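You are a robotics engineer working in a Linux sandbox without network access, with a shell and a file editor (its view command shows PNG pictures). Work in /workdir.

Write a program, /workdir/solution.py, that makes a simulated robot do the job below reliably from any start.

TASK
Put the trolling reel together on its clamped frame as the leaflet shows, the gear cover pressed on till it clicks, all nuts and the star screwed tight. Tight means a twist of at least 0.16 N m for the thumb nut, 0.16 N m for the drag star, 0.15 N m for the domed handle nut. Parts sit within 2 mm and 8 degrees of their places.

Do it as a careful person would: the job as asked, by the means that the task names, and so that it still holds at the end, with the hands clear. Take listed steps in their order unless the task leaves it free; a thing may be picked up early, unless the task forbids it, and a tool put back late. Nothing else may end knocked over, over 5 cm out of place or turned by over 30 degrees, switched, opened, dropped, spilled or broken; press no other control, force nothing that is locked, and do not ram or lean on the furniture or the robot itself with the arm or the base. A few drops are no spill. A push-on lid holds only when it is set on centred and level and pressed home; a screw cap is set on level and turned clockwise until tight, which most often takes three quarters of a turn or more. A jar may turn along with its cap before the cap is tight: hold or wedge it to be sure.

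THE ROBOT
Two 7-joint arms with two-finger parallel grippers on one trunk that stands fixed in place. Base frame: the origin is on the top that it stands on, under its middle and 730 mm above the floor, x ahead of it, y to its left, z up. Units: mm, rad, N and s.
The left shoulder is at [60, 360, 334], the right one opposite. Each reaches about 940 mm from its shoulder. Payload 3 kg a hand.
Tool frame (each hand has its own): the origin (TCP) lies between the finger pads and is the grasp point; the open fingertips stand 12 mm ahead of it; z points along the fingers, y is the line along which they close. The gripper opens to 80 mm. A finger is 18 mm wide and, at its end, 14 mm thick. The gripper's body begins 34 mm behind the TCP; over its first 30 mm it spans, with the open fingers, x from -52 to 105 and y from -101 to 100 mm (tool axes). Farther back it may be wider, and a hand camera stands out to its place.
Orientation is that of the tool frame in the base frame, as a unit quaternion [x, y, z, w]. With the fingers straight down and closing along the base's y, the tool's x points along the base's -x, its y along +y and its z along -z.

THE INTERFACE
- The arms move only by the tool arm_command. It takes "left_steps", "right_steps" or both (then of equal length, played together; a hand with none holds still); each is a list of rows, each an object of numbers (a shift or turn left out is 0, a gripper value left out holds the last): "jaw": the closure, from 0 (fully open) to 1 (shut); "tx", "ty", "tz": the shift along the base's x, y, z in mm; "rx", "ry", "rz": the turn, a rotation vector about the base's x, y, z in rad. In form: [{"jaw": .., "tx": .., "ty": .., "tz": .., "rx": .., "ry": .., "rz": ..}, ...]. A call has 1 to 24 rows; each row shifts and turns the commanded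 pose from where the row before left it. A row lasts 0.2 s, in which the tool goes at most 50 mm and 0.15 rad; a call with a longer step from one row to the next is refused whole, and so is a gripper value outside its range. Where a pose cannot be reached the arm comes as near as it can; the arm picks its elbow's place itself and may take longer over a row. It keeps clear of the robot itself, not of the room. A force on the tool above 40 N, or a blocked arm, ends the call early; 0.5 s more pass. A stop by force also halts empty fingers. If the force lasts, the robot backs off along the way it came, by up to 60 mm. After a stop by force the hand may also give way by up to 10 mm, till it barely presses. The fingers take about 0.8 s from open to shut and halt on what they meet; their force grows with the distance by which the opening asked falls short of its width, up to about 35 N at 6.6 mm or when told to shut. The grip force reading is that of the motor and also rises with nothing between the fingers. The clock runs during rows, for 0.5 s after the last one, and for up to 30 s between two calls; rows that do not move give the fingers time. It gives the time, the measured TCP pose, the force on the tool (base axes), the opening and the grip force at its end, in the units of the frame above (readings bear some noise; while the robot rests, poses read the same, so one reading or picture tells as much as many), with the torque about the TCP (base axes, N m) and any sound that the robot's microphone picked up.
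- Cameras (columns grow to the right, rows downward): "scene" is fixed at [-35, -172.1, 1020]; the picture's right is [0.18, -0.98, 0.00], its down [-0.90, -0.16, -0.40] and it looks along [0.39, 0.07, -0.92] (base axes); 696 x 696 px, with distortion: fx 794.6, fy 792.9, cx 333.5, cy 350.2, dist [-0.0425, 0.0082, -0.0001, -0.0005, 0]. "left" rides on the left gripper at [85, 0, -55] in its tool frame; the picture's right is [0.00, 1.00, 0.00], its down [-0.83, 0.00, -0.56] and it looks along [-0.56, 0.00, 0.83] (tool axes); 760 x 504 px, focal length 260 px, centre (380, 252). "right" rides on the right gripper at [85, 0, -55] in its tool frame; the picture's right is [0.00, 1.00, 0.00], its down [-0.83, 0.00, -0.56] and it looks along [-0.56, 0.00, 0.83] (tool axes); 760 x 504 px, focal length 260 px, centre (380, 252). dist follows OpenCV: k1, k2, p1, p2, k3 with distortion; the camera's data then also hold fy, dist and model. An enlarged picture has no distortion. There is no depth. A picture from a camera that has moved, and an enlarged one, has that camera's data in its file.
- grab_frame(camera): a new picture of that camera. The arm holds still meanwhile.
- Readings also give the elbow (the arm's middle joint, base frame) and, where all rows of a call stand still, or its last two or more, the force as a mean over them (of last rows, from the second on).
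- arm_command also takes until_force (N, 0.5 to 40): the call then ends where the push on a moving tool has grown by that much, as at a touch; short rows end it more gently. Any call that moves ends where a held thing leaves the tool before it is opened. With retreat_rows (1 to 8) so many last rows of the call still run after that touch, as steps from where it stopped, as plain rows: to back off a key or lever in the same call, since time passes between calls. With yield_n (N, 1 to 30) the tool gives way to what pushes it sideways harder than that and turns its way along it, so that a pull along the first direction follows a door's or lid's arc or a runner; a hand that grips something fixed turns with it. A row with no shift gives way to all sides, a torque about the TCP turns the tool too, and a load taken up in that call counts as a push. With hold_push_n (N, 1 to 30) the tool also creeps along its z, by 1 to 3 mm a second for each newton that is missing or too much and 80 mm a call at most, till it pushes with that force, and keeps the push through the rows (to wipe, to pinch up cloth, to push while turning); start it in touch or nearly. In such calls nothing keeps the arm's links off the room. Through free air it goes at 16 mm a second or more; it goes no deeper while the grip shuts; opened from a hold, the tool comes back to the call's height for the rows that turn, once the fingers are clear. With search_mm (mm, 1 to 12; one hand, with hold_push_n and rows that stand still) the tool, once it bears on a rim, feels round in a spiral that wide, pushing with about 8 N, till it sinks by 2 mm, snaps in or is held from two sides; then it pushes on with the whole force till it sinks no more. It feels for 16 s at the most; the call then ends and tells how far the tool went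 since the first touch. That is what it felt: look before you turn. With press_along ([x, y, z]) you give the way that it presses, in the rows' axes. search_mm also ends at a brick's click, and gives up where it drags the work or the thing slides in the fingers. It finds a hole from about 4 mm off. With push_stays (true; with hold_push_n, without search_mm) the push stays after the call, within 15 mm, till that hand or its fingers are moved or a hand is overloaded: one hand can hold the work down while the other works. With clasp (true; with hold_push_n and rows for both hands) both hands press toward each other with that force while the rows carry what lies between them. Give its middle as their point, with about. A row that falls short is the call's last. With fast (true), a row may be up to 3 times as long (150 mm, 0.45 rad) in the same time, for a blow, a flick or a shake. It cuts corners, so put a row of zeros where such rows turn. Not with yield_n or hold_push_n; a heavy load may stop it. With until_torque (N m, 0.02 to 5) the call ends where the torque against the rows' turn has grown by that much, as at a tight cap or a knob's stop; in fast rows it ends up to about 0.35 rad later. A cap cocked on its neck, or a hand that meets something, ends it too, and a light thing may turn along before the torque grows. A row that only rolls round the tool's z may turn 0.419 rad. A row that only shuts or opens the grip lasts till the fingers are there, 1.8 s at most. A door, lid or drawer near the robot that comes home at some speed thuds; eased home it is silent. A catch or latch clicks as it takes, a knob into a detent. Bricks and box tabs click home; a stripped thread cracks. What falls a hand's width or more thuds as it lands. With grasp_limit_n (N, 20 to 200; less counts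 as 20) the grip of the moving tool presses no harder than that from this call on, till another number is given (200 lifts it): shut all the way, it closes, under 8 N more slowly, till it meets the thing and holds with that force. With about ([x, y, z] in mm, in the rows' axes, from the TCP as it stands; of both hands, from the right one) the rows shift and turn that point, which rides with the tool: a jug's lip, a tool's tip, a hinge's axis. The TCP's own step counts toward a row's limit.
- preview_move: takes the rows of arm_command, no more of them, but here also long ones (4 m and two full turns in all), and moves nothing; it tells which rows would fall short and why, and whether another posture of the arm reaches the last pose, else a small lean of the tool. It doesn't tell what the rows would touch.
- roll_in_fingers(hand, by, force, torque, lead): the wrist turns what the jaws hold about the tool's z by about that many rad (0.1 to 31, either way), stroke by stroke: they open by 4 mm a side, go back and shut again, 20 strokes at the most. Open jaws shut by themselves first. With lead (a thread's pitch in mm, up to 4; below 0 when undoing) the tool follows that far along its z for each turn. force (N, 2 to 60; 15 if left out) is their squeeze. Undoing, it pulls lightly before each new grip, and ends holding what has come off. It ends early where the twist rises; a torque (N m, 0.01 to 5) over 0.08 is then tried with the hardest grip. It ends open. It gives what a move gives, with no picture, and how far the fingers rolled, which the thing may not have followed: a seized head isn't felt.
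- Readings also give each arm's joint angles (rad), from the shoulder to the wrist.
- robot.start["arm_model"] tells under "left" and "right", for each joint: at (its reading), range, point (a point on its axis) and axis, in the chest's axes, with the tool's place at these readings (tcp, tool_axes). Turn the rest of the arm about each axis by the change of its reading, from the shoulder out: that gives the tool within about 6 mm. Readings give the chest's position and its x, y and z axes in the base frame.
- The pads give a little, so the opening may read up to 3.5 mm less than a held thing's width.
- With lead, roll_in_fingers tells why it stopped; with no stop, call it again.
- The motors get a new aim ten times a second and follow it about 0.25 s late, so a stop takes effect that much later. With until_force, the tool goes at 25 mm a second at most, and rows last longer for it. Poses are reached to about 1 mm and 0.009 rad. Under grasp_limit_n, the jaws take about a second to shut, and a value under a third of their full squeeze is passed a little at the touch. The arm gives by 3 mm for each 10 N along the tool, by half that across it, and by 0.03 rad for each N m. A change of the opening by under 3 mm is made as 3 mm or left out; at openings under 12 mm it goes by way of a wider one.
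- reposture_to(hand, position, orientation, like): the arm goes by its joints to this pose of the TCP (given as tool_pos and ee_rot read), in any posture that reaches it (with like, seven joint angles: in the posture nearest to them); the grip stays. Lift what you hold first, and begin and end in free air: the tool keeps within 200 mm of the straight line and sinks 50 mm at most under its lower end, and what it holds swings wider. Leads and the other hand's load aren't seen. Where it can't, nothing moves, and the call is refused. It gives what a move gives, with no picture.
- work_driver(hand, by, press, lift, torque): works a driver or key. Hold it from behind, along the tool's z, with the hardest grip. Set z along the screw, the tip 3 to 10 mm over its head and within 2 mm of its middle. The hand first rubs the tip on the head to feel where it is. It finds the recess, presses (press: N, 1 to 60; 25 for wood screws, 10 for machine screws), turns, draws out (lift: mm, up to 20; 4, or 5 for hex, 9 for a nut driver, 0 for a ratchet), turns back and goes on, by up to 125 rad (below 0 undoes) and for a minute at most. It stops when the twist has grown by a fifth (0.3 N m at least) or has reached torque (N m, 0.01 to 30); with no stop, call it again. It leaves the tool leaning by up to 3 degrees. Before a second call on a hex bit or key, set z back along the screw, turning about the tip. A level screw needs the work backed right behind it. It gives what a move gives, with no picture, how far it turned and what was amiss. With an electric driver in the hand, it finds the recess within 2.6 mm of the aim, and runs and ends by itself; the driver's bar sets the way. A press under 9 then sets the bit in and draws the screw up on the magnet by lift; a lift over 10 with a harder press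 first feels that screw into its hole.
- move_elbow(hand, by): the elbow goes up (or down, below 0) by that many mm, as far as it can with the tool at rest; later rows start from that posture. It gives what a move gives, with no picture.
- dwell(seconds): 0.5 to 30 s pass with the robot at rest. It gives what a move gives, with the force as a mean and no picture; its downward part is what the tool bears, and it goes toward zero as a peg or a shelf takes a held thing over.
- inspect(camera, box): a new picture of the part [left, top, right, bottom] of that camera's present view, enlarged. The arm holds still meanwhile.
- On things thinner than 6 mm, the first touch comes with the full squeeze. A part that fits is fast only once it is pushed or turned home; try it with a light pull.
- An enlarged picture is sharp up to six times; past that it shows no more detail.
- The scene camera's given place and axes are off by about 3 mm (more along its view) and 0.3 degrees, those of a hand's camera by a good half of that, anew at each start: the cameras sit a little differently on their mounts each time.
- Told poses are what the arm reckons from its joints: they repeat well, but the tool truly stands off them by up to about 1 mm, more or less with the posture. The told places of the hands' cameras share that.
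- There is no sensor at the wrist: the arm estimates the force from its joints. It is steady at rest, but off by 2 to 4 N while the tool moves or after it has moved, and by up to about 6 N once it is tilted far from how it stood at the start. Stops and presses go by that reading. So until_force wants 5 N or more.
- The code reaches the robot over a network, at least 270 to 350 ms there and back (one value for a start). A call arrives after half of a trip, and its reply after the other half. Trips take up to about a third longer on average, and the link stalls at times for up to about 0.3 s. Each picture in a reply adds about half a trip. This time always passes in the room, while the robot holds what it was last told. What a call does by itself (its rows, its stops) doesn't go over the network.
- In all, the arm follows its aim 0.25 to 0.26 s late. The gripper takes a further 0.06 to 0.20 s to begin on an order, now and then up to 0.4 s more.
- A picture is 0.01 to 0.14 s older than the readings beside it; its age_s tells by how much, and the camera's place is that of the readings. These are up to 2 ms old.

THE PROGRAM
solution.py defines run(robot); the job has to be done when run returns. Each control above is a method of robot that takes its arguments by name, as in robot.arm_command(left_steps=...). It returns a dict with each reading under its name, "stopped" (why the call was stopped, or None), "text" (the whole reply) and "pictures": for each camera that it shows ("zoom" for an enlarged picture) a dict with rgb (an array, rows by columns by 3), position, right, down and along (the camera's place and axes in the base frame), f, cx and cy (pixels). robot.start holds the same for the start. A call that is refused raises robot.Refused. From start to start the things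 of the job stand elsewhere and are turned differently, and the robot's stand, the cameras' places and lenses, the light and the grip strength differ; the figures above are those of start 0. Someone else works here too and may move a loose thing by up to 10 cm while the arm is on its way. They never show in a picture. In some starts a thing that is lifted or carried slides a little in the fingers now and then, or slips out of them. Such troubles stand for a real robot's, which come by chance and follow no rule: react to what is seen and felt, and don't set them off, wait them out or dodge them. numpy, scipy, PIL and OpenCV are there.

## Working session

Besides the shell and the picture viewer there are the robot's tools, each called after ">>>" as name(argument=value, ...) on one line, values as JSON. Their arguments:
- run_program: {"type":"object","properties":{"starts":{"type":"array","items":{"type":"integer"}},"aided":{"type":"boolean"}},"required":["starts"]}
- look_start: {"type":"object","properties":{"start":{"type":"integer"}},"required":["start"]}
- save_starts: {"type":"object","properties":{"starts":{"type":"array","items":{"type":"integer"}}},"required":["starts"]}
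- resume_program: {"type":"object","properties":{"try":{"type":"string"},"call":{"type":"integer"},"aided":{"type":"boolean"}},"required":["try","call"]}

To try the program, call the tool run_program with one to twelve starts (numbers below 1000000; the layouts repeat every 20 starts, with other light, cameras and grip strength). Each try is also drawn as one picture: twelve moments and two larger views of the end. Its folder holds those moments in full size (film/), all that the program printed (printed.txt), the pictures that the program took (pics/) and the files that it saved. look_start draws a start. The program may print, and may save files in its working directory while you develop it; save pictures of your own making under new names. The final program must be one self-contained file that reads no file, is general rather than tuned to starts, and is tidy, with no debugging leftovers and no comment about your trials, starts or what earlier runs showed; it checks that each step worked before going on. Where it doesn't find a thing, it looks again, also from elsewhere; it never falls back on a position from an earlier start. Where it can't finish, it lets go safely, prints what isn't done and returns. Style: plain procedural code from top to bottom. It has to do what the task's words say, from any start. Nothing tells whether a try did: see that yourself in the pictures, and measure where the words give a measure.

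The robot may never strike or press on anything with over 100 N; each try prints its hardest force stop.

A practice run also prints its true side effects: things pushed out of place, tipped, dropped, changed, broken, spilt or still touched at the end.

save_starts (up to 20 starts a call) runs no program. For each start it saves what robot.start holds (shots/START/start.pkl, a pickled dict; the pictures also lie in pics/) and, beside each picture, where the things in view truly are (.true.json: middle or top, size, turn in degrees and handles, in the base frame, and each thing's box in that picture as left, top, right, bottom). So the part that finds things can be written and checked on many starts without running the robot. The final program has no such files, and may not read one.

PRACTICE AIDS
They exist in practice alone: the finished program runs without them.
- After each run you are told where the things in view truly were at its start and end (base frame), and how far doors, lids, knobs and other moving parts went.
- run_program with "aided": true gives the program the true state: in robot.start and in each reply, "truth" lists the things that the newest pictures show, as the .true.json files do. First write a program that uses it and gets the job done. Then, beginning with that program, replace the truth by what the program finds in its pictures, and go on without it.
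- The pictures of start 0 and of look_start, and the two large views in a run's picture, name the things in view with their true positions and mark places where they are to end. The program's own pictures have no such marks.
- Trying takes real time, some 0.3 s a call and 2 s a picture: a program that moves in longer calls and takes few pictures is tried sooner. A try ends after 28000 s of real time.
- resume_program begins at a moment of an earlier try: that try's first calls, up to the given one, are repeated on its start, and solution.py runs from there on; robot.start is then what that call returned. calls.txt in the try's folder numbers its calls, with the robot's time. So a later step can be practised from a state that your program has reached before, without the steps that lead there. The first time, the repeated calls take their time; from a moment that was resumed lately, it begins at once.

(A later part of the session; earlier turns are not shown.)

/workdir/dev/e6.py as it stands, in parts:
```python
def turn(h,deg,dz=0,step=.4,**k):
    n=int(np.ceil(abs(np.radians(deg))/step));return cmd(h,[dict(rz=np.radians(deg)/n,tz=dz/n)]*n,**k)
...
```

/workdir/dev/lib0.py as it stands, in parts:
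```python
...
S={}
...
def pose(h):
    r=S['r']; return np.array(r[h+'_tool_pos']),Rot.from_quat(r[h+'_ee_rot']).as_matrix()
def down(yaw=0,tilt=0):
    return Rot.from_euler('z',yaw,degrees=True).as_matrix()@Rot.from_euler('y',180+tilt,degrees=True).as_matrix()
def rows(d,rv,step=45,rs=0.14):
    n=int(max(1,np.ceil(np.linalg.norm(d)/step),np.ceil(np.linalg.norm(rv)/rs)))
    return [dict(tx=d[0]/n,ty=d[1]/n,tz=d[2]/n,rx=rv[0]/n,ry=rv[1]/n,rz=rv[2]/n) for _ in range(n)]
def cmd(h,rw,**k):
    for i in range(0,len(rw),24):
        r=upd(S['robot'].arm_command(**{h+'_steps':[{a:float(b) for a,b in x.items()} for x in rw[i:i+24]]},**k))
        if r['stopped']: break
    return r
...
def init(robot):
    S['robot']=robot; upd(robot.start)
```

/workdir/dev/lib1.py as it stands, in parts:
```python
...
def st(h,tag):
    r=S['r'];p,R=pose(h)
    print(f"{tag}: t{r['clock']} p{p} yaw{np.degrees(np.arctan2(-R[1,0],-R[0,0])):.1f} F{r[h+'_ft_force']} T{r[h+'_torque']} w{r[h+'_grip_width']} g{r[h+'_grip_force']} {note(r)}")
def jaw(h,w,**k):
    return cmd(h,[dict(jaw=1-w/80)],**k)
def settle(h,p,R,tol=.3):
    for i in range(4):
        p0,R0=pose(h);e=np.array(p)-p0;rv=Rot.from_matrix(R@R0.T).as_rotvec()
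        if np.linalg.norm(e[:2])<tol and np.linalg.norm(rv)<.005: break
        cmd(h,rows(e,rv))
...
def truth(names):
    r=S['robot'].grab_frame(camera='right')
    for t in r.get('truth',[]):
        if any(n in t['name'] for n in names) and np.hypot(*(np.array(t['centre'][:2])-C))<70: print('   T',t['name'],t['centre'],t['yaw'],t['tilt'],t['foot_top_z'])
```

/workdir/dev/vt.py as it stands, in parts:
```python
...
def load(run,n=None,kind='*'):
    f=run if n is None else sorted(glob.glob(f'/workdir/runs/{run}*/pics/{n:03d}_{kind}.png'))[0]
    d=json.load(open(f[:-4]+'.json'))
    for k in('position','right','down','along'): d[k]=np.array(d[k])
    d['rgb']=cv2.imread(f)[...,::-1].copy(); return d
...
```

```bash
cd /workdir; cat runs/012_start1/printed.txt | cut -c1-300
```

```text
GEAR
grip: t364.2 p[ 330.5 -347.2   30. ] yaw-90.2 F[0.8, -0.2, 0.0] T[-0.06, -0.17, 0.06] w42.7 g38.7 
over: t374.4 p[370.2 -25.5 176.9] yaw-0.5 F[-1.1, 0.4, -2.1] T[-0.1, -0.22, -0.15] w42.7 g38.8 
down: t376.4 p[369.6 -24.8 156.5] yaw-0.3 F[-0.1, 1.1, -0.7] T[-0.38, -0.08, -0.06] w42.7 g38.4 stopped in row 4 (right hand): UF
search: t381.8 p[370.7 -24.2 121.8] yaw-0.6 F[-0.7, 0.5, 0.2] T[-0.18, -0.25, 0.05] w42.7 g38.4 the right tool went since the first touch: [0.8, 0.5, -34.9] | stopped in row 2 (right hand): it sank and bears again, or is held from two sides
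   T main gear [370.0, -25.0, 101.0] 0.0 0 [96.0, 106.0]
PINION
grip: t396.4 p[488.7 227.4  20.6] yaw-0.0 F[-0.7, -0.4, 1.6] T[0.02, -0.38, -0.01] w14.6 g39.3 
over: t405.4 p[339.9 -25.6 137.3] yaw-0.1 F[0.1, -0.1, 0.2] T[-0.02, -0.27, -0.08] w14.6 g38.9 
down: t406.7 p[339.6 -25.3 124.4] yaw0.0 F[0.5, 1.4, -0.9] T[-0.05, -0.2, -0.17] w14.6 g39.1 
   T small pinion [340.0, -25.0, 101.0] 89.0 0 [94.0, 108.0]
BLACK
grip: t419.4 p[350.2  99.6  26.3] yaw-55.4 F[-0.3, 0.8, 0.4] T[-0.17, -0.4, -0.07] w34.6 g38.6 
over: t428.5 p[370.2 -24.9 169.2] yaw0.1 F[-1.3, 1.2, -1.4] T[-0.36, -0.43, 0.01] w34.6 g38.5 
down: t430.4 p[370.4 -24.8 150.3] yaw0.1 F[0.1, 0.6, 0.3] T[-0.15, -0.35, 0.04] w34.6 g38.1 stopped in row 3 (right hand): UF
search: t434.8 p[370.8 -24.5 121.8] yaw0.1 F[-0.4, -0.8, 1.4] T[-0.01, -0.15, -0.03] w34.6 g38.3 the right tool went since the first touch: [0.0, 0.2, -28.4] | stopped in row 2 (right hand): it sank and bears again, or is held from two sides
   T black drag washer [370.0, -25.0, 108.0] -35.0 0 [106.0, 109.0]
STEEL
short right [374 161  17] [373.6 161.2  20.7] ["stopped in row 1 (right hand): the force on the tool changed by as much as was asked; the commanded pose now lies on the row's line, as far along as the tool got"]
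touch: t448.3 p[373.6 161.2  20.7] yaw0.0 F[-1.1, 1.2, -0.1] T[-0.03, -0.28, 0.03] w42.5 g0.0 stopped in row 1 (right hand): UF
grip: t449.7 p[373.8 160.5  20.5] yaw0.0 F[-1.2, 0.9, -0.4] T[0.05, -0.4, 0.02] w30.7 g39.5 
over: t455.4 p[370.1 -25.2 172.7] yaw-0.0 F[-1.2, 0.6, 0.3] T[-0.17, -0.27, -0.14] w30.7 g38.3 
down: t457.3 p[370.  -24.7 152.8] yaw-0.1 F[1.1, 2.0, 0.1] T[-0.19, -0.11, -0.09] w30.7 g39.0 stopped in row 3 (right hand): UF
search: t466.0 p[370.8 -23.4 121.8] yaw0.0 F[-1.0, -0.3, 0.0] T[-0.27, -0.18, -0.07] w30.7 g38.8 the right tool went since the first touch: [0.5, 0.9, 0.0] | stopped in row 2 (right hand): it sank and bears again, or is held from two sides
   T steel washer [370.0, -24.0, 110.0] -89.0 0 [109.0, 112.0]
SLEEVE
   q [-0.225, -0.703, 0.693, 2.934, 0.576, 0.869, -0.052] [-80.1, -274.0, 616.0]
rep: t476.6 p[ 274.6 -268.7  150.3] yaw-0.0 F[-0.1, 0.1, -0.6] T[-0.06, -0.34, -0.01] w35.8 g0.1 
   q [1.852, -0.314, -1.253, 2.747, 2.569, -0.572, -2.03] [156.0, -409.2, 643.2]
z: t477.7 p[ 275.7 -268.8   99.5] yaw-0.0 F[0.1, 0.9, -0.3] T[-0.22, -0.16, 0.09] w35.8 g0.2 
   q [2.395, -0.26, -1.792, 2.765, 2.454, -0.403, -1.899] [187.1, -368.0, 635.1]
z: t479.0 p[ 274.1 -269.8   49.7] yaw-0.1 F[-0.2, 1.6, -0.7] T[-0.21, -0.36, -0.02] w35.8 g0.0 
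   q [2.859, -0.319, -2.159, 2.88, 1.868, -0.279, -1.201] [215.8, -333.8, 620.0]
z: t480.2 p[ 275.7 -268.8   26.2] yaw-0.0 F[-0.8, 0.2, 0.4] T[-0.19, -0.28, -0.13] w35.8 g0.1 
   q [2.831, -0.445, -2.182, 2.979, 1.304, -0.374, -0.684] [251.0, -349.8, 598.9]
grip: t481.6 p[ 276.1 -268.8   26.4] yaw-0.0 F[-0.7, 0.1, 0.4] T[-0.18, -0.3, -0.12] w14.9 g38.6 
   q [1.431, -0.192, -0.927, 2.702, 2.859, -0.572, -2.389] [124.0, -381.2, 654.0]
short right [ 275.8 -268.8  215. ] [ 275.9 -268.5  168.1] ['right hand out of reach, approached as far as the arm can: row 1 (row 1: joint 5, 6 at its end (1 is at the shoulder); short by 23.0 mm and 0.0 rad)']
short right [370. -25. 215.] [ 279.  -258.7  167.9] ['right hand out of reach, approached as far as the arm can: row 1 (row 1: joint 5, 6 at its end (1 is at the shoulder); short by 34.0 mm and 0.0 rad)']
short right [370.  -25.  178.4] [ 286.8 -239.1  166.9] ['right hand out of reach, approached as far as the arm can: row 1 (row 1: joint 5, 6 at its end (1 is at the shoulder); short by 21.0 mm and 0.0 rad)']
over: t491.3 p[ 313.6 -173.7  168.3] yaw-0.1 F[-0.6, 0.4, -0.5] T[-0.13, -0.14, -0.09] w14.9 g39.6 right hand out of reach, approached as far as the arm can: row 1 (row 1: joint 5, 6 at its end (1 is at the shoulder); short by 32.0 mm and 0.017 rad)
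down: t494.1 p[ 312.9 -173.7  119.6] yaw-0.1 F[0.4, 0.8, 0.2] T[-0.27, -0.29, 0.0] w14.9 g38.7 
   q [2.484, -0.133, -1.749, 2.489, 2.857, -0.569, -2.18] [154.0, -329.9, 645.0]
rep: t502.2 p[ 340.1 -100.3  214.8] yaw0.1 F[-1.0, -0.3, 0.5] T[-0.02, -0.36, -0.1] w25.9 g0.0 
   q [0.414, -0.33, 0.356, 2.742, 0.169, 0.717, 0.623] [21.9, -345.0, 658.0]
COVER
grip: t520.5 p[111.  -95.5  30.1] yaw168.9 F[0.0, 1.1, 1.0] T[-0.23, 0.02, 0.03] w54.2 g38.6 
over: t533.6 p[370.1 -24.9 190.1] yaw0.0 F[-0.1, 0.1, -0.4] T[-0.07, -0.12, -0.04] w54.0 g37.5 
down: t537.2 p[369.8 -25.4 127.9] yaw0.0 F[-0.9, 0.1, 1.3] T[-0.08, -0.23, 0.17] w53.8 g36.4 stopped in row 7 (right hand): UF
search: t554.6 p[367.5 -22.7 125.6] yaw-5.0 F[-3.9, -4.7, 3.3] T[-0.17, -0.21, -0.08] w52.8 g33.5 the right tool went since the first touch: [-2.1, 2.7, -1.6]
   T gear cover [363.0, -25.0, 108.0] -82.0 1 [95.0, 120.0]
press: t557.2 p[367.1 -23.6 124.1] yaw-4.5 F[-5.3, -3.6, 1.2] T[0.21, -0.32, -0.01] w52.8 g33.8 heard: snap | stopped in row 6 (right hand): UF
   T gear cover [362.0, -26.0, 106.0] -81.0 0 [94.0, 118.0]
STAR
grip: t570.6 p[ 329.7 -259.6   30.4] yaw89.8 F[-0.8, 0.6, -0.3] T[-0.17, -0.17, -0.05] w43.7 g39.2 
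over: t577.3 p[370.  -25.1 176.7] yaw89.8 F[-0.9, 1.9, -1.5] T[-0.16, -0.06, -0.03] w43.7 g38.8 
down: t579.3 p[369.9 -25.1 157.1] yaw89.8 F[-1.3, 0.6, 0.8] T[-0.09, -0.28, 0.13] w43.7 g38.6 stopped in row 4 (right hand): UF
search: t583.3 p[369.6 -24.1 150.3] yaw90.1 F[0.8, 0.1, 2.8] T[-0.16, -0.26, 0.1] w43.7 g38.1 the right tool went since the first touch: [-0.5, 1.1, -7.0] | stopped in row 2 (right hand): it sank and bears again, or is held from two sides
   T drag star [370.0, -25.0, 139.0] -90.0 0 [134.0, 144.0]
```

```bash
cd /workdir; cat > dev/e8.py <<'E'
def up(h,z): cmd(h,rows(np.array([0,0,z-pose(h)[0][2]]),np.zeros(3)))
def J(h): print('   q',S['r'][h+'_joint angles'],S['r'][h+'_elbow'])
def fix(h,p,yaw):
    settle(h,p,down(yaw),.5)
def run(robot):
    init(robot)
    h='right';SH=C+[30,0]
    t0=time.time()
    jaw(h,62);turn(h,120);z=147.
    for i in range(12):
        fix(h,[*SH,z],210);jaw(h,0);st(h,'grip')
        r=turn(h,-240,-0.67,until_torque=.5);st(h,'turned %d'%i);truth(['star'])
        if r['stopped']: break
        z-=.67
        jaw(h,62);turn(h,240)
    for T in (.3,.5):
        r=turn(h,-20,0,step=.05,until_torque=T);st(h,'more %g'%T);truth(['star'])
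    jaw(h,62);up(h,215)
    print('real',time.time()-t0)
E
cat dev/lib0.py dev/lib1.py dev/e8.py > solution.py; tail -3 runs/012_start1/calls.txt
python3 - <<'E'
import pickle,json
s=pickle.load(open('shots/0/start.pkl','rb'))
print(json.dumps(s['arm_model'],default=lambda o:o.tolist()))
print(s.keys())
E
```

```text
320 579.3 s arm_command
321 583.3 s arm_command
322 583.6 s grab_frame
{"left": {"at": [0.65293, 0.15149, 0.06423, 1.72404, -0.01065, 1.26659, 0.7196], "range": [[-2.86234, 2.86234], [-1.72788, 1.72788], [-2.86234, 2.86234], [0.10472, 3.03687], [-2.86234, 2.86234], [-0.57596, 3.12414], [-3.64774, 2.07694]], "point": [[60.0, 360.0, 0.0], [60.0, 360.0, 0.0], [97.9, 331.0, 312.4], [159.3, 277.4, 300.0], [454.0, 20.3, 263.6], [454.0, 20.3, 263.6], [520.2, -37.7, 156.6]], "axis": [[0.0, 0.0, -1.0], [0.6075, 0.7943, 0.0], [-0.1198, 0.0916, -0.9886], [0.6567, 0.7541, -0.0097], [-0.7176, 0.6287, 0.2997], [0.6591, 0.752, 0.0005], [-0.0002, -0.0005, 1.0]], "slides": [false, false, false, false, false, false, false], "tcp": [520.2, -37.6, 56.6], "tool_axes": [[-1.0, 0.0001, -0.0002], [0.0001, 1.0, 0.0005], [0.0002, 0.0005, -1.0]]}, "right": {"at": [0.04381, -0.92712, -0.42778, 2.83843, -0.36198, 1.20724, -0.08884], "range": [[-2.86234, 2.86234], [-1.72788, 1.72788], [-2.86234, 2.86234], [0.10472, 3.03687], [-2.86234, 2.86234], [-0.57596, 3.12414], [-3.64774, 2.07694]], "point": [[60.0, -360.0, 0.0], [60.0, -360.0, 0.0], [-192.5, -371.1, 189.7], [-146.0, -403.3, 249.7], [236.2, -466.8, 185.3], [236.2, -466.8, 185.3], [323.9, -474.6, 78.3]], "axis": [[0.0, 0.0, 1.0], [-0.0438, 0.999, 0.0], [-0.7991, -0.0351, 0.6002], [0.2089, 0.9199, 0.3319], [0.931, -0.0832, -0.3554], [0.0893, 0.996, 0.0009], [0.0002, 0.0008, -1.0]], "slides": [false, false, false, false, false, false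, false], "tcp": [323.9, -474.5, -21.7], "tool_axes": [[-1.0, 0.0006, -0.0002], [0.0006, 1.0, 0.0008], [0.0002, 0.0008, -1.0]]}}
dict_keys(['stopped', 'text', 'clock', 'left_tool_pos', 'left_ee_rot', 'left_ft_force', 'left_torque', 'left_grip_width', 'left_grip_force', 'left_joint angles', 'left_elbow', 'right_tool_pos', 'right_ee_rot', 'right_ft_force', 'right_torque', 'right_grip_width', 'right_grip_force', 'right_joint angles', 'right_elbow', 'chest position', 'chest axes', 'pictures', 'arm_model'])
```

>>> resume_program(try="012_start1", call=322, aided=true)

```text
start 1: the program crashed; ended at 583 s after 1 calls; force stops 0; side effects: none; picture: runs/013_start1/film.png
truly, at the start (base frame, mm): reel pillar middle [415.0, 100.0, 36.0], turned -90.0 degrees; reel pillar middle [415.0, 165.0, 36.0], turned -90.0 degrees; reel foot middle [482.0, 148.0, 36.0], turned -49.0 degrees; wound reel spool middle [450.0, -330.0, 56.0], turned -90.0 degrees; reel head plate middle [440.0, -186.0, 43.0], turned -83.0 degrees; small pinion middle [489.0, 227.0, 7.0], turned 89.0 degrees; main gear middle [330.0, -347.0, 19.0], turned -90.0 degrees; black drag washer middle [350.0, 100.0, 19.0], turned -90.0 degrees; steel washer middle [374.0, 161.0, 9.0], turned -89.0 degrees; white spacer sleeve middle [275.0, -269.0, 16.0], turned 80.0 degrees; reel handle middle [239.0, -47.0, 15.0], turned -88.0 degrees; thumb nut middle [256.0, 151.0, 15.0], turned -130.0 degrees; thumb nut middle [207.0, 240.0, 7.0], turned -47.0 degrees; thumb nut middle [170.0, 59.0, 7.0], turned -86.0 degrees; gear cover middle [119.0, -97.0, 12.0], turned 79.0 degrees; drag star middle [330.0, -260.0, 19.0], turned -90.0 degrees
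truly, at the end (base frame, mm): reel pillar middle [349.0, 25.0, 58.0], turned -90.0 degrees; reel pillar middle [348.0, -75.0, 58.0], turned -68.0 degrees; reel foot middle [284.0, -25.0, 58.0], turned -90.0 degrees; wound reel spool middle [340.0, -25.0, 67.0], turned -90.0 degrees; reel head plate middle [340.0, -25.0, 121.0], turned -90.0 degrees; small pinion middle [340.0, -25.0, 101.0], turned 89.0 degrees; black drag washer middle [370.0, -25.0, 108.0], turned -35.0 degrees; steel washer middle [371.0, -25.0, 110.0], turned -76.0 degrees; white spacer sleeve middle [392.0, -162.0, 15.0], turned 144.0 degrees; reel handle middle [239.0, -47.0, 15.0], turned -88.0 degrees; thumb nut middle [256.0, 151.0, 15.0], turned -130.0 degrees; thumb nut middle [207.0, 240.0, 7.0], turned -47.0 degrees; thumb nut middle [289.0, -25.0, 101.0], turned -88.0 degrees; gear cover middle [362.0, -25.0, 106.0], turned -89.0 degrees; drag star middle [370.0, -25.0, 139.0], turned -90.0 degrees; domed handle nut middle [171.0, -176.0, 9.0], turned 150.0 degrees
Traceback (most recent call last):
  File "solution.py", line 86, in run
    jaw(h,62);turn(h,120);z=147.
              ^^^^
NameError: name 'turn' is not defined
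```

```bash
cd /workdir; cat runs/013_start1/printed.txt | cut -c1-300;  ls -la --time-style=full-iso runs/013_start1 | head
```

```text
Traceback (most recent call last):
  File "solution.py", line 86, in run
    jaw(h,62);turn(h,120);z=147.
              ^^^^
NameError: name 'turn' is not defined
total 1316
drwxr-xr-x  4 agent agent    4096 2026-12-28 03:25:57.666935290 +0000 .
drwxr-xr-x 14 agent agent    4096 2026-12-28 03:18:22.626955725 +0000 ..
-rw-r--r--  1 agent agent    7565 1970-01-01 00:00:00.000000000 +0000 calls.txt
drwxr-xr-x  2 agent agent    4096 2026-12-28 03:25:57.654935291 +0000 film
-rw-r--r--  1 agent agent 1309129 1970-01-01 00:00:00.000000000 +0000 film.png
drwxr-xr-x  2 agent agent    4096 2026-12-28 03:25:40.382970917 +0000 pics
-rw-r--r--  1 agent agent     380 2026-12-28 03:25:43.842935911 +0000 printed.txt
-rw-r--r--  1 agent agent    4492 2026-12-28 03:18:22.632699240 +0000 solution.py
```

```bash
cd /workdir; cat >> dev/lib1.py <<'E'
def turn(h,deg,dz=0,step=.4,**k):
    n=int(np.ceil(abs(np.radians(deg))/step));return cmd(h,[dict(rz=np.radians(deg)/n,tz=dz/n)]*n,**k)
def yawof(h):
    R=pose(h)[1];return np.degrees(np.arctan2(-R[1,0],-R[0,0]))
E
cat > dev/lint.py <<'E'
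"""report global names that are used but never defined"""
import sys,symtable,builtins
src=open(sys.argv[1] if len(sys.argv)>1 else 'solution.py').read()
top=symtable.symtable(src,'s','exec')
have={s.get_name() for s in top.get_symbols() if s.is_assigned() or s.is_imported() or s.is_namespace()}|set(dir(builtins))
used=set()
def walk(t):
    for s in t.get_symbols():
        if s.is_referenced() and (s.is_global() or t is top):
            used.add(s.get_name())
            if s.get_name() not in have: print('undefined',s.get_name(),'in',t.get_name())
    for c in t.get_children(): walk(c)
walk(top)
if len(sys.argv)>2: print('unused',sorted(have-set(dir(builtins))-used))
E
cat dev/lib0.py dev/lib1.py dev/e8.py > solution.py; python3 dev/lint.py
```

```text
(no output)
```

>>> resume_program(try="012_start1", call=322, aided=true)

```text
start 1: the program ran to its end; ended at 719 s after 91 calls; force stops 0; side effects: none; picture: runs/014_start1/film.png
truly, at the start (base frame, mm): reel pillar middle [415.0, 100.0, 36.0], turned -90.0 degrees; reel pillar middle [415.0, 165.0, 36.0], turned -90.0 degrees; reel foot middle [482.0, 148.0, 36.0], turned -49.0 degrees; wound reel spool middle [450.0, -330.0, 56.0], turned -90.0 degrees; reel head plate middle [440.0, -186.0, 43.0], turned -83.0 degrees; small pinion middle [489.0, 227.0, 7.0], turned 89.0 degrees; main gear middle [330.0, -347.0, 19.0], turned -90.0 degrees; black drag washer middle [350.0, 100.0, 19.0], turned -90.0 degrees; steel washer middle [374.0, 161.0, 9.0], turned -89.0 degrees; white spacer sleeve middle [275.0, -269.0, 16.0], turned 80.0 degrees; reel handle middle [239.0, -47.0, 15.0], turned -88.0 degrees; thumb nut middle [256.0, 151.0, 15.0], turned -130.0 degrees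; thumb nut middle [207.0, 240.0, 7.0], turned -47.0 degrees; thumb nut middle [170.0, 59.0, 7.0], turned -86.0 degrees; gear cover middle [119.0, -97.0, 12.0], turned 79.0 degrees; drag star middle [330.0, -260.0, 19.0], turned -90.0 degrees
truly, at the end (base frame, mm): reel pillar middle [349.0, 25.0, 58.0], turned -90.0 degrees; reel foot middle [284.0, -25.0, 58.0], turned -90.0 degrees; reel head plate middle [340.0, -25.0, 121.0], turned -90.0 degrees; white spacer sleeve middle [392.0, -162.0, 15.0], turned 144.0 degrees; reel handle middle [239.0, -47.0, 15.0], turned -88.0 degrees; thumb nut middle [256.0, 151.0, 15.0], turned -130.0 degrees; thumb nut middle [207.0, 240.0, 7.0], turned -47.0 degrees; thumb nut middle [289.0, -25.0, 101.0], turned -88.0 degrees; gear cover middle [362.0, -25.0, 106.0], turned -90.0 degrees; drag star middle [370.0, -25.0, 133.0], turned -90.0 degrees; domed handle nut middle [171.0, -176.0, 9.0], turned 150.0 degrees; leaflet middle [624.0, -95.0, 133.0], turned -90.0 degrees; red spark plug lead middle [358.0, 425.0, 20.0]; red lead boot middle [490.0, 425.0, 24.0], turned 180.0 degrees; red spark plug lead middle [358.0, 363.0, 20.0]; red lead boot middle [225.0, 425.0, 24.0], turned 0.0 degrees
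t622.0 p[369.7 -24.2 145.2] yaw-30.0 F[1.1, 4.1, -0.8] T[-0.11, -0.17, -0.02] w44.4 g38.1 
   T drag star [370.0, -25.0, 137.0] -90.0 0 [132.0, 142.0]
grip: t633.0 p[369.6 -24.  145.2] yaw-149.7 F[-3.4, 4.3, -0.7] T[-0.18, -0.11, -0.22] w44.4 g38.6 
turned 3: t637.6 p[369.6 -23.8 144. ] yaw-30.1 F[-4.5, 4.9, 0.2] T[-0.36, -0.26, -0.24] w44.2 g37.9 
   T drag star [370.0, -25.0, 136.0] 30.0 0 [131.0, 141.0]
grip: t648.4 p[369.6 -24.7 144.7] yaw-150.3 F[0.4, 1.8, 0.0] T[-0.51, -0.18, -0.01] w44.4 g38.8 
turned 4: t651.5 p[369.6 -24.6 143.5] yaw-30.1 F[-0.6, 0.7, -1.0] T[-0.33, -0.28, 0.17] w44.2 g38.5 
   T drag star [370.0, -25.0, 136.0] 150.0 0 [131.0, 141.0]
grip: t659.7 p[369.6 -24.8 143.5] yaw-149.7 F[-0.5, 0.5, -0.3] T[-0.11, -0.08, -0.1] w44.4 g37.6 
turned 5: t663.5 p[369.5 -24.5 142.4] yaw-29.8 F[-0.1, 1.0, 0.2] T[-0.23, -0.02, 0.05] w44.2 g37.7 
   T drag star [370.0, -25.0, 135.0] -90.0 0 [130.0, 140.0]
grip: t674.1 p[369.6 -24.7 142.7] yaw-150.2 F[-3.7, -0.6, 1.6] T[-0.12, -0.28, -0.04] w44.4 g37.8 
turned 6: t677.0 p[369.8 -24.6 141.8] yaw-30.3 F[-5.6, 0.2, -1.1] T[0.12, -0.13, 0.14] w44.2 g37.7 
   T drag star [370.0, -25.0, 134.0] 30.0 0 [129.0, 139.0]
grip: t688.0 p[369.7 -24.7 142.5] yaw-150.2 F[-4.8, -0.5, 0.6] T[-0.01, -0.5, 0.01] w44.4 g38.9 
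turned 7: t691.0 p[369.6 -24.6 141.4] yaw-30.7 F[-6.6, 0.2, 0.1] T[0.15, -0.41, -0.09] w44.2 g38.3 
   T drag star [370.0, -25.0, 134.0] 149.0 0 [129.0, 139.0]
grip: t700.5 p[369.6 -24.8 141.2] yaw-149.9 F[-1.2, 0.3, -0.3] T[-0.05, -0.45, -0.02] w44.4 g38.5 
turned 8: t703.4 p[369.5 -24.7 140.3] yaw-29.8 F[0.3, 1.0, 0.7] T[-0.07, -0.29, 0.11] w44.2 g38.3 
   T drag star [370.0, -25.0, 133.0] -90.0 0 [128.0, 138.0]
grip: t711.9 p[369.7 -24.6 140.8] yaw-150.1 F[-1.7, -0.2, 0.2] T[0.01, -0.23, -0.01] w44.4 g38.3 
turned 9: t712.9 p[369.7 -24.6 140.8] yaw-150.3 F[-0.9, 0.2, -0.2] T[0.01, -0.37, 0.42] w44.4 g38.8 stopped in row 2 (right hand): the torque grew by the amount asked
   T drag star [370.0, -25.0, 133.0] -90.0 0 [128.0, 138.0]
more 0.3: t714.4 p[369.7 -24.6 140.8] yaw-150.5 F[-0.5, 0.2, 0.4] T[-0.06, -0.3, 0.28] w44.2 g37.9 stopped in row 2 (right hand): the torque grew by the amount asked
   T drag star [370.0, -25.0, 133.0] -90.0 0 [128.0, 138.0]
more 0.5: t716.0 p[369.7 -24.6 140.9] yaw-150.5 F[-0.5, 1.2, 0.4] T[-0.12, -0.3, 0.22] w44.2 g37.3 stopped in row 2 (right hand): the torque grew by the amount asked
   T drag star [370.0, -25.0, 133.0] -90.0 0 [128.0, 138.0]
real 376.37774872779846
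```

```bash
cd /workdir; cat runs/014_start1/printed.txt | cut -c1-300;  ls -la --time-style=full-iso runs/014_start1 | head
```

```text
grip: t590.5 p[369.4 -24.1 146.7] yaw-149.9 F[-2.2, 4.3, -0.6] T[-0.21, -0.23, 0.09] w44.4 g38.7 
turned 0: t593.5 p[369.6 -24.  145.9] yaw-30.1 F[-4.0, 4.9, 1.2] T[-0.27, -0.31, 0.02] w44.2 g38.0 
   T drag star [370.0, -25.0, 138.0] 30.0 0 [133.0, 143.0]
grip: t604.4 p[369.6 -24.1 146.6] yaw-150.0 F[0.7, 4.5, 0.5] T[-0.25, -0.29, -0.02] w44.4 g38.4 
turned 1: t607.8 p[369.5 -24.1 145.6] yaw-30.2 F[-4.4, 4.6, 0.6] T[-0.05, -0.45, 0.05] w44.2 g37.5 
   T drag star [370.0, -25.0, 138.0] 150.0 0 [133.0, 143.0]
grip: t618.7 p[369.3 -24.1 146.1] yaw-149.9 F[-0.1, 4.7, -0.2] T[-0.22, -0.24, -0.06] w44.4 g37.7 
turned 2: t622.0 p[369.7 -24.2 145.2] yaw-30.0 F[1.1, 4.1, -0.8] T[-0.11, -0.17, -0.02] w44.4 g38.1 
   T drag star [370.0, -25.0, 137.0] -90.0 0 [132.0, 142.0]
grip: t633.0 p[369.6 -24.  145.2] yaw-149.7 F[-3.4, 4.3, -0.7] T[-0.18, -0.11, -0.22] w44.4 g38.6 
turned 3: t637.6 p[369.6 -23.8 144. ] yaw-30.1 F[-4.5, 4.9, 0.2] T[-0.36, -0.26, -0.24] w44.2 g37.9 
   T drag star [370.0, -25.0, 136.0] 30.0 0 [131.0, 141.0]
grip: t648.4 p[369.6 -24.7 144.7] yaw-150.3 F[0.4, 1.8, 0.0] T[-0.51, -0.18, -0.01] w44.4 g38.8 
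turned 4: t651.5 p[369.6 -24.6 143.5] yaw-30.1 F[-0.6, 0.7, -1.0] T[-0.33, -0.28, 0.17] w44.2 g38.5 
   T drag star [370.0, -25.0, 136.0] 150.0 0 [131.0, 141.0]
grip: t659.7 p[369.6 -24.8 143.5] yaw-149.7 F[-0.5, 0.5, -0.3] T[-0.11, -0.08, -0.1] w44.4 g37.6 
turned 5: t663.5 p[369.5 -24.5 142.4] yaw-29.8 F[-0.1, 1.0, 0.2] T[-0.23, -0.02, 0.05] w44.2 g37.7 
   T drag star [370.0, -25.0, 135.0] -90.0 0 [130.0, 140.0]
grip: t674.1 p[369.6 -24.7 142.7] yaw-150.2 F[-3.7, -0.6, 1.6] T[-0.12, -0.28, -0.04] w44.4 g37.8 
turned 6: t677.0 p[369.8 -24.6 141.8] yaw-30.3 F[-5.6, 0.2, -1.1] T[0.12, -0.13, 0.14] w44.2 g37.7 
   T drag star [370.0, -25.0, 134.0] 30.0 0 [129.0, 139.0]
grip: t688.0 p[369.7 -24.7 142.5] yaw-150.2 F[-4.8, -0.5, 0.6] T[-0.01, -0.5, 0.01] w44.4 g38.9 
turned 7: t691.0 p[369.6 -24.6 141.4] yaw-30.7 F[-6.6, 0.2, 0.1] T[0.15, -0.41, -0.09] w44.2 g38.3 
   T drag star [370.0, -25.0, 134.0] 149.0 0 [129.0, 139.0]
grip: t700.5 p[369.6 -24.8 141.2] yaw-149.9 F[-1.2, 0.3, -0.3] T[-0.05, -0.45, -0.02] w44.4 g38.5 
turned 8: t703.4 p[369.5 -24.7 140.3] yaw-29.8 F[0.3, 1.0, 0.7] T[-0.07, -0.29, 0.11] w44.2 g38.3 
   T drag star [370.0, -25.0, 133.0] -90.0 0 [128.0, 138.0]
grip: t711.9 p[369.7 -24.6 140.8] yaw-150.1 F[-1.7, -0.2, 0.2] T[0.01, -0.23, -0.01] w44.4 g38.3 
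turned 9: t712.9 p[369.7 -24.6 140.8] yaw-150.3 F[-0.9, 0.2, -0.2] T[0.01, -0.37, 0.42] w44.4 g38.8 stopped in row 2 (right hand): the torque grew by the amount asked
   T drag star [370.0, -25.0, 133.0] -90.0 0 [128.0, 138.0]
more 0.3: t714.4 p[369.7 -24.6 140.8] yaw-150.5 F[-0.5, 0.2, 0.4] T[-0.06, -0.3, 0.28] w44.2 g37.9 stopped in row 2 (right hand): the torque grew by the amount asked
   T drag star [370.0, -25.0, 133.0] -90.0 0 [128.0, 138.0]
more 0.5: t716.0 p[369.7 -24.6 140.9] yaw-150.5 F[-0.5, 1.2, 0.4] T[-0.12, -0.3, 0.22] w44.2 g37.3 stopped in row 2 (right hand): the torque grew by the amount asked
   T drag star [370.0, -25.0, 133.0] -90.0 0 [128.0, 138.0]
real 376.37774872779846
total 1028
drwxr-xr-x  4 agent agent    4096 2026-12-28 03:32:57.746916425 +0000 .
drwxr-xr-x 15 agent agent    4096 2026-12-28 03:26:21.926934201 +0000 ..
-rw-r--r--  1 agent agent    9713 1970-01-01 00:00:00.000000000 +0000 calls.txt
drwxr-xr-x  2 agent agent    4096 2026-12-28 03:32:57.722916426 +0000 film
-rw-r--r--  1 agent agent 1011343 1970-01-01 00:00:00.000000000 +0000 film.png
drwxr-xr-x  2 agent agent    4096 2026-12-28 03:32:36.994234838 +0000 pics
-rw-r--r--  1 agent agent    3123 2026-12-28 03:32:41.206917168 +0000 printed.txt
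-rw-r--r--  1 agent agent    4707 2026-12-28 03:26:21.933303015 +0000 solution.py
```

```bash
cd /workdir
ls shots/0 shots/0/pics; python3 - <<'E'
import json,glob,numpy as np
short={'reel pillar':'pil','reel foot':'foot','wound reel spool':'spool','reel head plate':'plate','small pinion':'pin','main gear':'gear','black drag washer':'blk','steel washer':'stl','white spacer sleeve':'slv','reel handle':'hdl','thumb nut':'nut','gear cover':'cov','drag star':'star','domed handle nut':'dome'}
for n in range(20):
    T={}
    for f in glob.glob(f'shots/{n}/pics/*.true.json')+glob.glob(f'shots/{n}/*.true.json'):
        d=json.load(open(f)); d=d if isinstance(d,list) else d.get('things',d)
        for t in d:
            if t['name'] in short: T[(short[t['name']],tuple(t['centre']))]=t
    s=''
    for (k,c),t in sorted(T.items()):
        if k=='pil': continue
        r=np.hypot(c[0]-60,c[1]+360)
        s+=f" {k}({c[0]:.0f},{c[1]:.0f},{t['foot_top_z'][0]:.0f}{'' if t['tilt']<3 else ',t%d'%t['tilt']}){'*%d'%r if r<270 or r>740 else ''}"
    print(n,s)
E
```

```text
shots/0:
pics
start.pkl

shots/0/pics:
000_left.json
000_left.png
000_left.true.json
000_right.json
000_right.png
000_right.true.json
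000_scene.json
000_scene.png
000_scene.true.json
0  blk(350,100,17) cov(468,-7,0) foot(534,174,0) gear(330,-347,14) hdl(134,-25,0) nut(86,41,0) nut(207,-183,8)*230 nut(287,-194,8) pin(249,119,8) plate(445,-197,8) slv(260,-235,8)*235 spool(450,-330,10) star(330,-260,14) stl(293,173,8)
1  blk(350,100,17) cov(119,-97,0)*269 foot(482,148,8) gear(330,-347,14) hdl(239,-47,0) nut(170,59,0) nut(207,240,0) nut(256,151,8) pin(489,227,0) plate(440,-186,8) slv(275,-269,8)*233 spool(450,-330,10) star(330,-260,14) stl(374,161,8)
2  blk(350,100,17) cov(334,-171,8) foot(213,118,8) gear(330,-347,14) hdl(281,-203,7,t87) nut(179,-107,0) nut(454,-45,0) nut(493,-89,0) pin(456,24,0) plate(448,-185,8) slv(248,-313,8)*193 spool(450,-330,10) star(330,-260,14) stl(283,106,8)
3  blk(350,-100,17) cov(222,-196,0)*230 foot(446,-204,0) gear(330,-547,14) hdl(225,-484,8)*206 nut(129,-74,0) nut(442,29,0) nut(512,-13,8) pin(150,-213,0)*172 plate(446,-383,8) slv(205,-551,8)*239 spool(426,-558,8) star(330,-460,14) stl(278,-33,8)
4  blk(350,100,17) cov(325,-142,8) foot(496,223,0) gear(330,-347,14) hdl(230,4,0) nut(110,-37,0) nut(240,-107,0) nut(288,161,8) pin(472,74,8) plate(449,-187,8) slv(343,-202,8) spool(450,-330,10) star(330,-260,14) stl(244,103,8)
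5  blk(350,100,17) cov(185,-199,-1,t11)*203 foot(345,214,0) gear(330,-347,14) hdl(170,63,0) nut(195,-35,0) nut(261,132,8) nut(479,111,8) pin(187,-76,0) plate(448,-201,8) slv(100,-58,0) spool(463,-356,8) star(330,-260,14) stl(350,165,17)
6  blk(350,-300,17) cov(107,-528,0)*174 foot(196,-369,0)*136 gear(330,-747,14) hdl(232,-769,8) nut(238,-299,8)*188 nut(459,-259,8) nut(496,-166,0) pin(233,-492,0)*217 plate(444,-564,8) slv(149,-638,0) spool(450,-730,10) star(330,-660,14) stl(262,-238,8)*235
7  blk(350,100,17) cov(309,-134,8) foot(207,-10,0) gear(330,-347,14) hdl(162,-115,0)*265 nut(77,171,0) nut(137,30,0) nut(145,144,0) pin(194,200,0) plate(444,-181,8) slv(99,-194,0)*170 spool(450,-330,10) star(330,-260,14) stl(248,141,8)
8  blk(350,100,17) cov(332,-165,8) foot(467,47,0) gear(330,-347,14) hdl(218,-140,8) nut(114,-196,0)*172 nut(220,4,0) nut(456,-82,0) pin(403,226,0) plate(445,-193,8) slv(116,-65,0) spool(450,-330,10) star(330,-260,14) stl(293,138,8)
9  blk(350,100,17) cov(162,-46,0) foot(476,-88,0) gear(330,-347,14) hdl(228,-157,16)*263 nut(118,-127,0)*240 nut(379,251,-3,t90) nut(492,11,0) pin(322,226,0) plate(445,-193,8) slv(319,-190,8) spool(450,-330,10) star(330,-260,14) stl(350,165,17)
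10  blk(350,-300,17) cov(98,-645,0) dome(234,-745,8) foot(480,-459,0) gear(330,-747,14) hdl(282,-600,7,t87) nut(130,-482,0)*140 nut(176,-448,0)*145 pin(266,-211,8)*254 plate(449,-595,8) slv(269,-692,8) spool(450,-730,10) star(331,-659,14) stl(287,-260,8)*248
11  blk(350,100,17) cov(108,-27,0) foot(484,237,0,t90) gear(330,-347,14) hdl(152,-107,0)*269 nut(66,110,0) nut(262,228,0) nut(464,98,8) pin(473,147,8) plate(438,-212,8) slv(221,-8,0) spool(435,-357,8) star(330,-260,14) stl(288,153,8)
12  blk(350,100,17) cov(54,-169,0)*191 foot(447,228,0) gear(330,-347,14) hdl(153,-106,0) nut(101,137,0) nut(371,228,0) nut(562,178,0) pin(483,-39,0) plate(447,-205,8) slv(344,-148,8) spool(427,-355,8) star(330,-260,14) stl(287,133,8)
13  blk(350,-100,17) cov(334,-350,8) foot(140,-41,0) gear(330,-547,14) hdl(188,-483,0,t7)*177 nut(483,-162,0) nut(502,26,0) nut(558,0,0) pin(200,-283,0)*159 plate(445,-393,8) slv(414,-548,8) spool(223,-393,8)*166 star(330,-460,14) stl(268,-88,8)
14  blk(350,100,17) cov(312,-147,8) foot(258,141,8) gear(330,-347,14) hdl(153,-83,0) nut(191,36,0) nut(275,-224,8)*254 nut(472,50,0) pin(371,249,0) plate(448,-208,8) slv(118,-217,0)*154 spool(450,-330,10) star(330,-260,14) stl(326,174,8)
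15  blk(350,100,17) cov(176,-8,0) foot(236,-105,0) gear(330,-347,14) hdl(311,-198,8) nut(98,38,0) nut(260,-151,8) nut(274,75,8) pin(226,246,0) plate(445,-193,8) slv(242,-331,8)*184 spool(450,-330,10) star(330,-260,14) stl(276,159,8)
16  blk(350,100,17) cov(167,13,0) dome(216,-95,0) foot(280,143,8) gear(330,-347,14) hdl(219,-246,8)*195 nut(293,272,8) nut(460,-64,0) pin(316,212,0) plate(437,-210,8) slv(348,-115,5,t15) spool(450,-330,10) star(330,-260,14) stl(350,165,17)
17  blk(350,100,17) cov(71,-202,0)*158 foot(406,233,0) gear(330,-347,14) hdl(178,63,0) nut(165,-51,0) nut(305,-180,8) nut(514,236,0)*749 pin(599,161,0)*749 plate(440,-224,8) slv(264,-293,8)*214 spool(459,-45,-11,t16) star(330,-260,14) stl(350,165,17)
18  blk(350,100,17) cov(467,-50,0) foot(382,252,0) gear(330,-347,14) hdl(220,-107,-1,t10) nut(153,186,0) nut(205,-4,0) nut(479,21,0) pin(97,36,0) plate(437,-191,8) slv(202,-197,8)*216 spool(419,-317,8) star(330,-260,14) stl(289,137,8)
19  blk(350,100,17) cov(121,-55,0) foot(445,193,8) gear(330,-347,14) hdl(137,-193,0)*183 nut(172,56,0) nut(258,125,8) nut(469,121,8) pin(42,106,0) plate(451,-186,8) slv(176,-288,-3,t90)*136 spool(237,-114,-6,t11) star(330,-260,14) stl(326,170,8)
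```

```bash
cd /workdir; cat dev/vt.py dev/mont.py; ls runs/004_start16/pics | head -80 | tr '\n' ' '; python3 - <<'E'
import sys; sys.path.insert(0,'dev')
import cv2,numpy as np
ims=[cv2.resize(cv2.imread(f'shots/{n}/pics/000_scene.png'),(400,400),interpolation=cv2.INTER_AREA) for n in range(20)]
cv2.imwrite('v/a.png',np.vstack([np.hstack(ims[i*5:i*5+5]) for i in range(4)]))
E
```

```text
import numpy as np,cv2,json,glob,pickle,sys
sys.path.insert(0,'/workdir/dev')
from mont import mont
def load(run,n=None,kind='*'):
    f=run if n is None else sorted(glob.glob(f'/workdir/runs/{run}*/pics/{n:03d}_{kind}.png'))[0]
    d=json.load(open(f[:-4]+'.json'))
    for k in('position','right','down','along'): d[k]=np.array(d[k])
    d['rgb']=cv2.imread(f)[...,::-1].copy(); return d
def proj(pic,P):
    d=np.asarray(P,float)-pic['position']
    z=d@pic['along']; x=d@pic['right']/z; y=d@pic['down']/z
    if 'dist' in pic:
        k1,k2,p1,p2,k3=pic['dist']; r=x*x+y*y; g=1+k1*r+k2*r*r
        x,y=x*g+2*p1*x*y+p2*(r+2*x*x),y*g+p1*(r+2*y*y)+2*p2*x*y
    return np.stack([pic['cx']+pic['f']*x,pic['cy']+pic.get('fy',pic['f'])*y],-1)
def rect(pic,O,U,V,ur,vr,res,step=5,gamma=1,grid=True):
    O,U,V=map(lambda a:np.array(a,float),(O,U,V))
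    u=np.arange(ur[0],ur[1],res);v=np.arange(vr[1],vr[0],-res)
    P=O+u[None,:,None]*U+v[:,None,None]*V
    m=(proj(pic,P)-0.5).astype(np.float32)
    im=cv2.remap(pic['rgb'],m[...,0],m[...,1],cv2.INTER_CUBIC)[...,::-1]
    im=np.ascontiguousarray((255*(im/255.)**gamma).astype(np.uint8))
    if not grid: return im
    ov=im.copy()
    for a in np.arange(np.ceil(ur[0]/step)*step,ur[1],step):
        x=int(round((a-ur[0])/res));cv2.line(ov,(x,0),(x,len(v)),(255,255,0),1)
    for a in np.arange(np.ceil(vr[0]/step)*step,vr[1],step):
        y=int(round((vr[1]-a)/res));cv2.line(ov,(0,y),(len(u),y),(255,255,0),1)
    im=cv2.addWeighted(im,.65,ov,.35,0)
    for a in np.arange(np.ceil(ur[0]/step/2)*step*2,ur[1],step*2):
        cv2.putText(im,f'{a:g}',(int((a-ur[0])/res)+1,12),0,.42,(0,255,0),1)
    for a in np.arange(np.ceil(vr[0]/step/2)*step*2,vr[1],step*2):
        cv2.putText(im,f'{a:g}',(1,int((vr[1]-a)/res)-2),0,.42,(0,255,0),1)
    return im
def top(pic,c,z,rad,res=.1,**k): return rect(pic,[c[0],c[1],z],[0,-1,0],[1,0,0],(-rad,rad),(-rad,rad),res,**k)
def side(pic,c,w,zr,res=.1,**k):
    d=np.array([c[0],c[1],0])-pic['position'];d[2]=0;d/=np.linalg.norm(d)
    return rect(pic,[c[0],c[1],0],[d[1],-d[0],0],[0,0,1],(-w,w),zr,res,**k)
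def ray(pic,uv):
    d=pic['along']+pic['right']*(uv[0]-pic['cx'])/pic['f']+pic['down']*(uv[1]-pic['cy'])/pic['f'];return d/np.linalg.norm(d)
def tri(obs):
    A=np.zeros((3,3));b=np.zeros(3)
    for p,uv in obs:
        d=ray(p,uv);M=np.eye(3)-np.outer(d,d);A+=M;b+=M@p['position']
    return np.linalg.solve(A,b)
import sys,cv2,numpy as np,glob,os
def mont(fs,out='v/a.png',cols=3,w=None):
    ims=[]
    for f in fs:
        im=cv2.imread(f) if isinstance(f,str) else f.copy()
        if w: im=cv2.resize(im,(w,int(im.shape[0]*w/im.shape[1])),interpolation=cv2.INTER_AREA)
        if isinstance(f,str): cv2.putText(im,os.path.basename(f)[:-4],(3,16),0,0.55,(255,255,0),2)
        ims.append(im)
    H=max(i.shape[0] for i in ims);W=max(i.shape[1] for i in ims)
    cols=min(cols,len(ims));R=(len(ims)+cols-1)//cols
    o=np.zeros((R*H,cols*W,3),np.uint8)
    for k,i in enumerate(ims): o[k//cols*H:k//cols*H+i.shape[0],k%cols*W:k%cols*W+i.shape[1]]=i
    cv2.imwrite(out,o)
if __name__=='__main__':
    run=glob.glob(f'/workdir/runs/{sys.argv[1]}*')[0]; cols=int(sys.argv[2]); w=int(sys.argv[3]) or None
    fs=[]
    for a in sys.argv[4:]:
        if '-' in a:
            lo,hi=map(int,a.split('-')); fs+=[f for f in sorted(glob.glob(run+'/pics/*.png'),key=lambda f:int(os.path.basename(f).split('_')[0])) if lo<=int(os.path.basename(f).split('_')[0])<=hi]
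        else: fs+=sorted(glob.glob(run+f'/pics/{int(a):03d}_*.png'))
    print([os.path.basename(f) for f in fs]); mont(fs,'/workdir/v/a.png',cols,w)
000_left.json 000_left.png 000_right.json 000_right.png 000_scene.json 000_scene.png 001_zoom.json 001_zoom.png 002_zoom.json 002_zoom.png 004_zoom.json 004_zoom.png 007_zoom.json 007_zoom.png 008_zoom.json 008_zoom.png 010_zoom.json 010_zoom.png 013_zoom.json 013_zoom.png 014_zoom.json 014_zoom.png 022_right.json 022_right.png 026_zoom.json 026_zoom.png 029_zoom.json 029_zoom.png 044_right.json 044_right.png 047_zoom.json 047_zoom.png 050_zoom.json 050_zoom.png 065_right.json 065_right.png 069_zoom.json 069_zoom.png 072_zoom.json 072_zoom.png 087_right.json 087_right.png 091_zoom.json 091_zoom.png 093_zoom.json 093_zoom.png 108_right.json 108_right.png 111_zoom.json 111_zoom.png 114_zoom.json 114_zoom.png 128_right.json 128_right.png 132_zoom.json 132_zoom.png 134_zoom.json 134_zoom.png 
```

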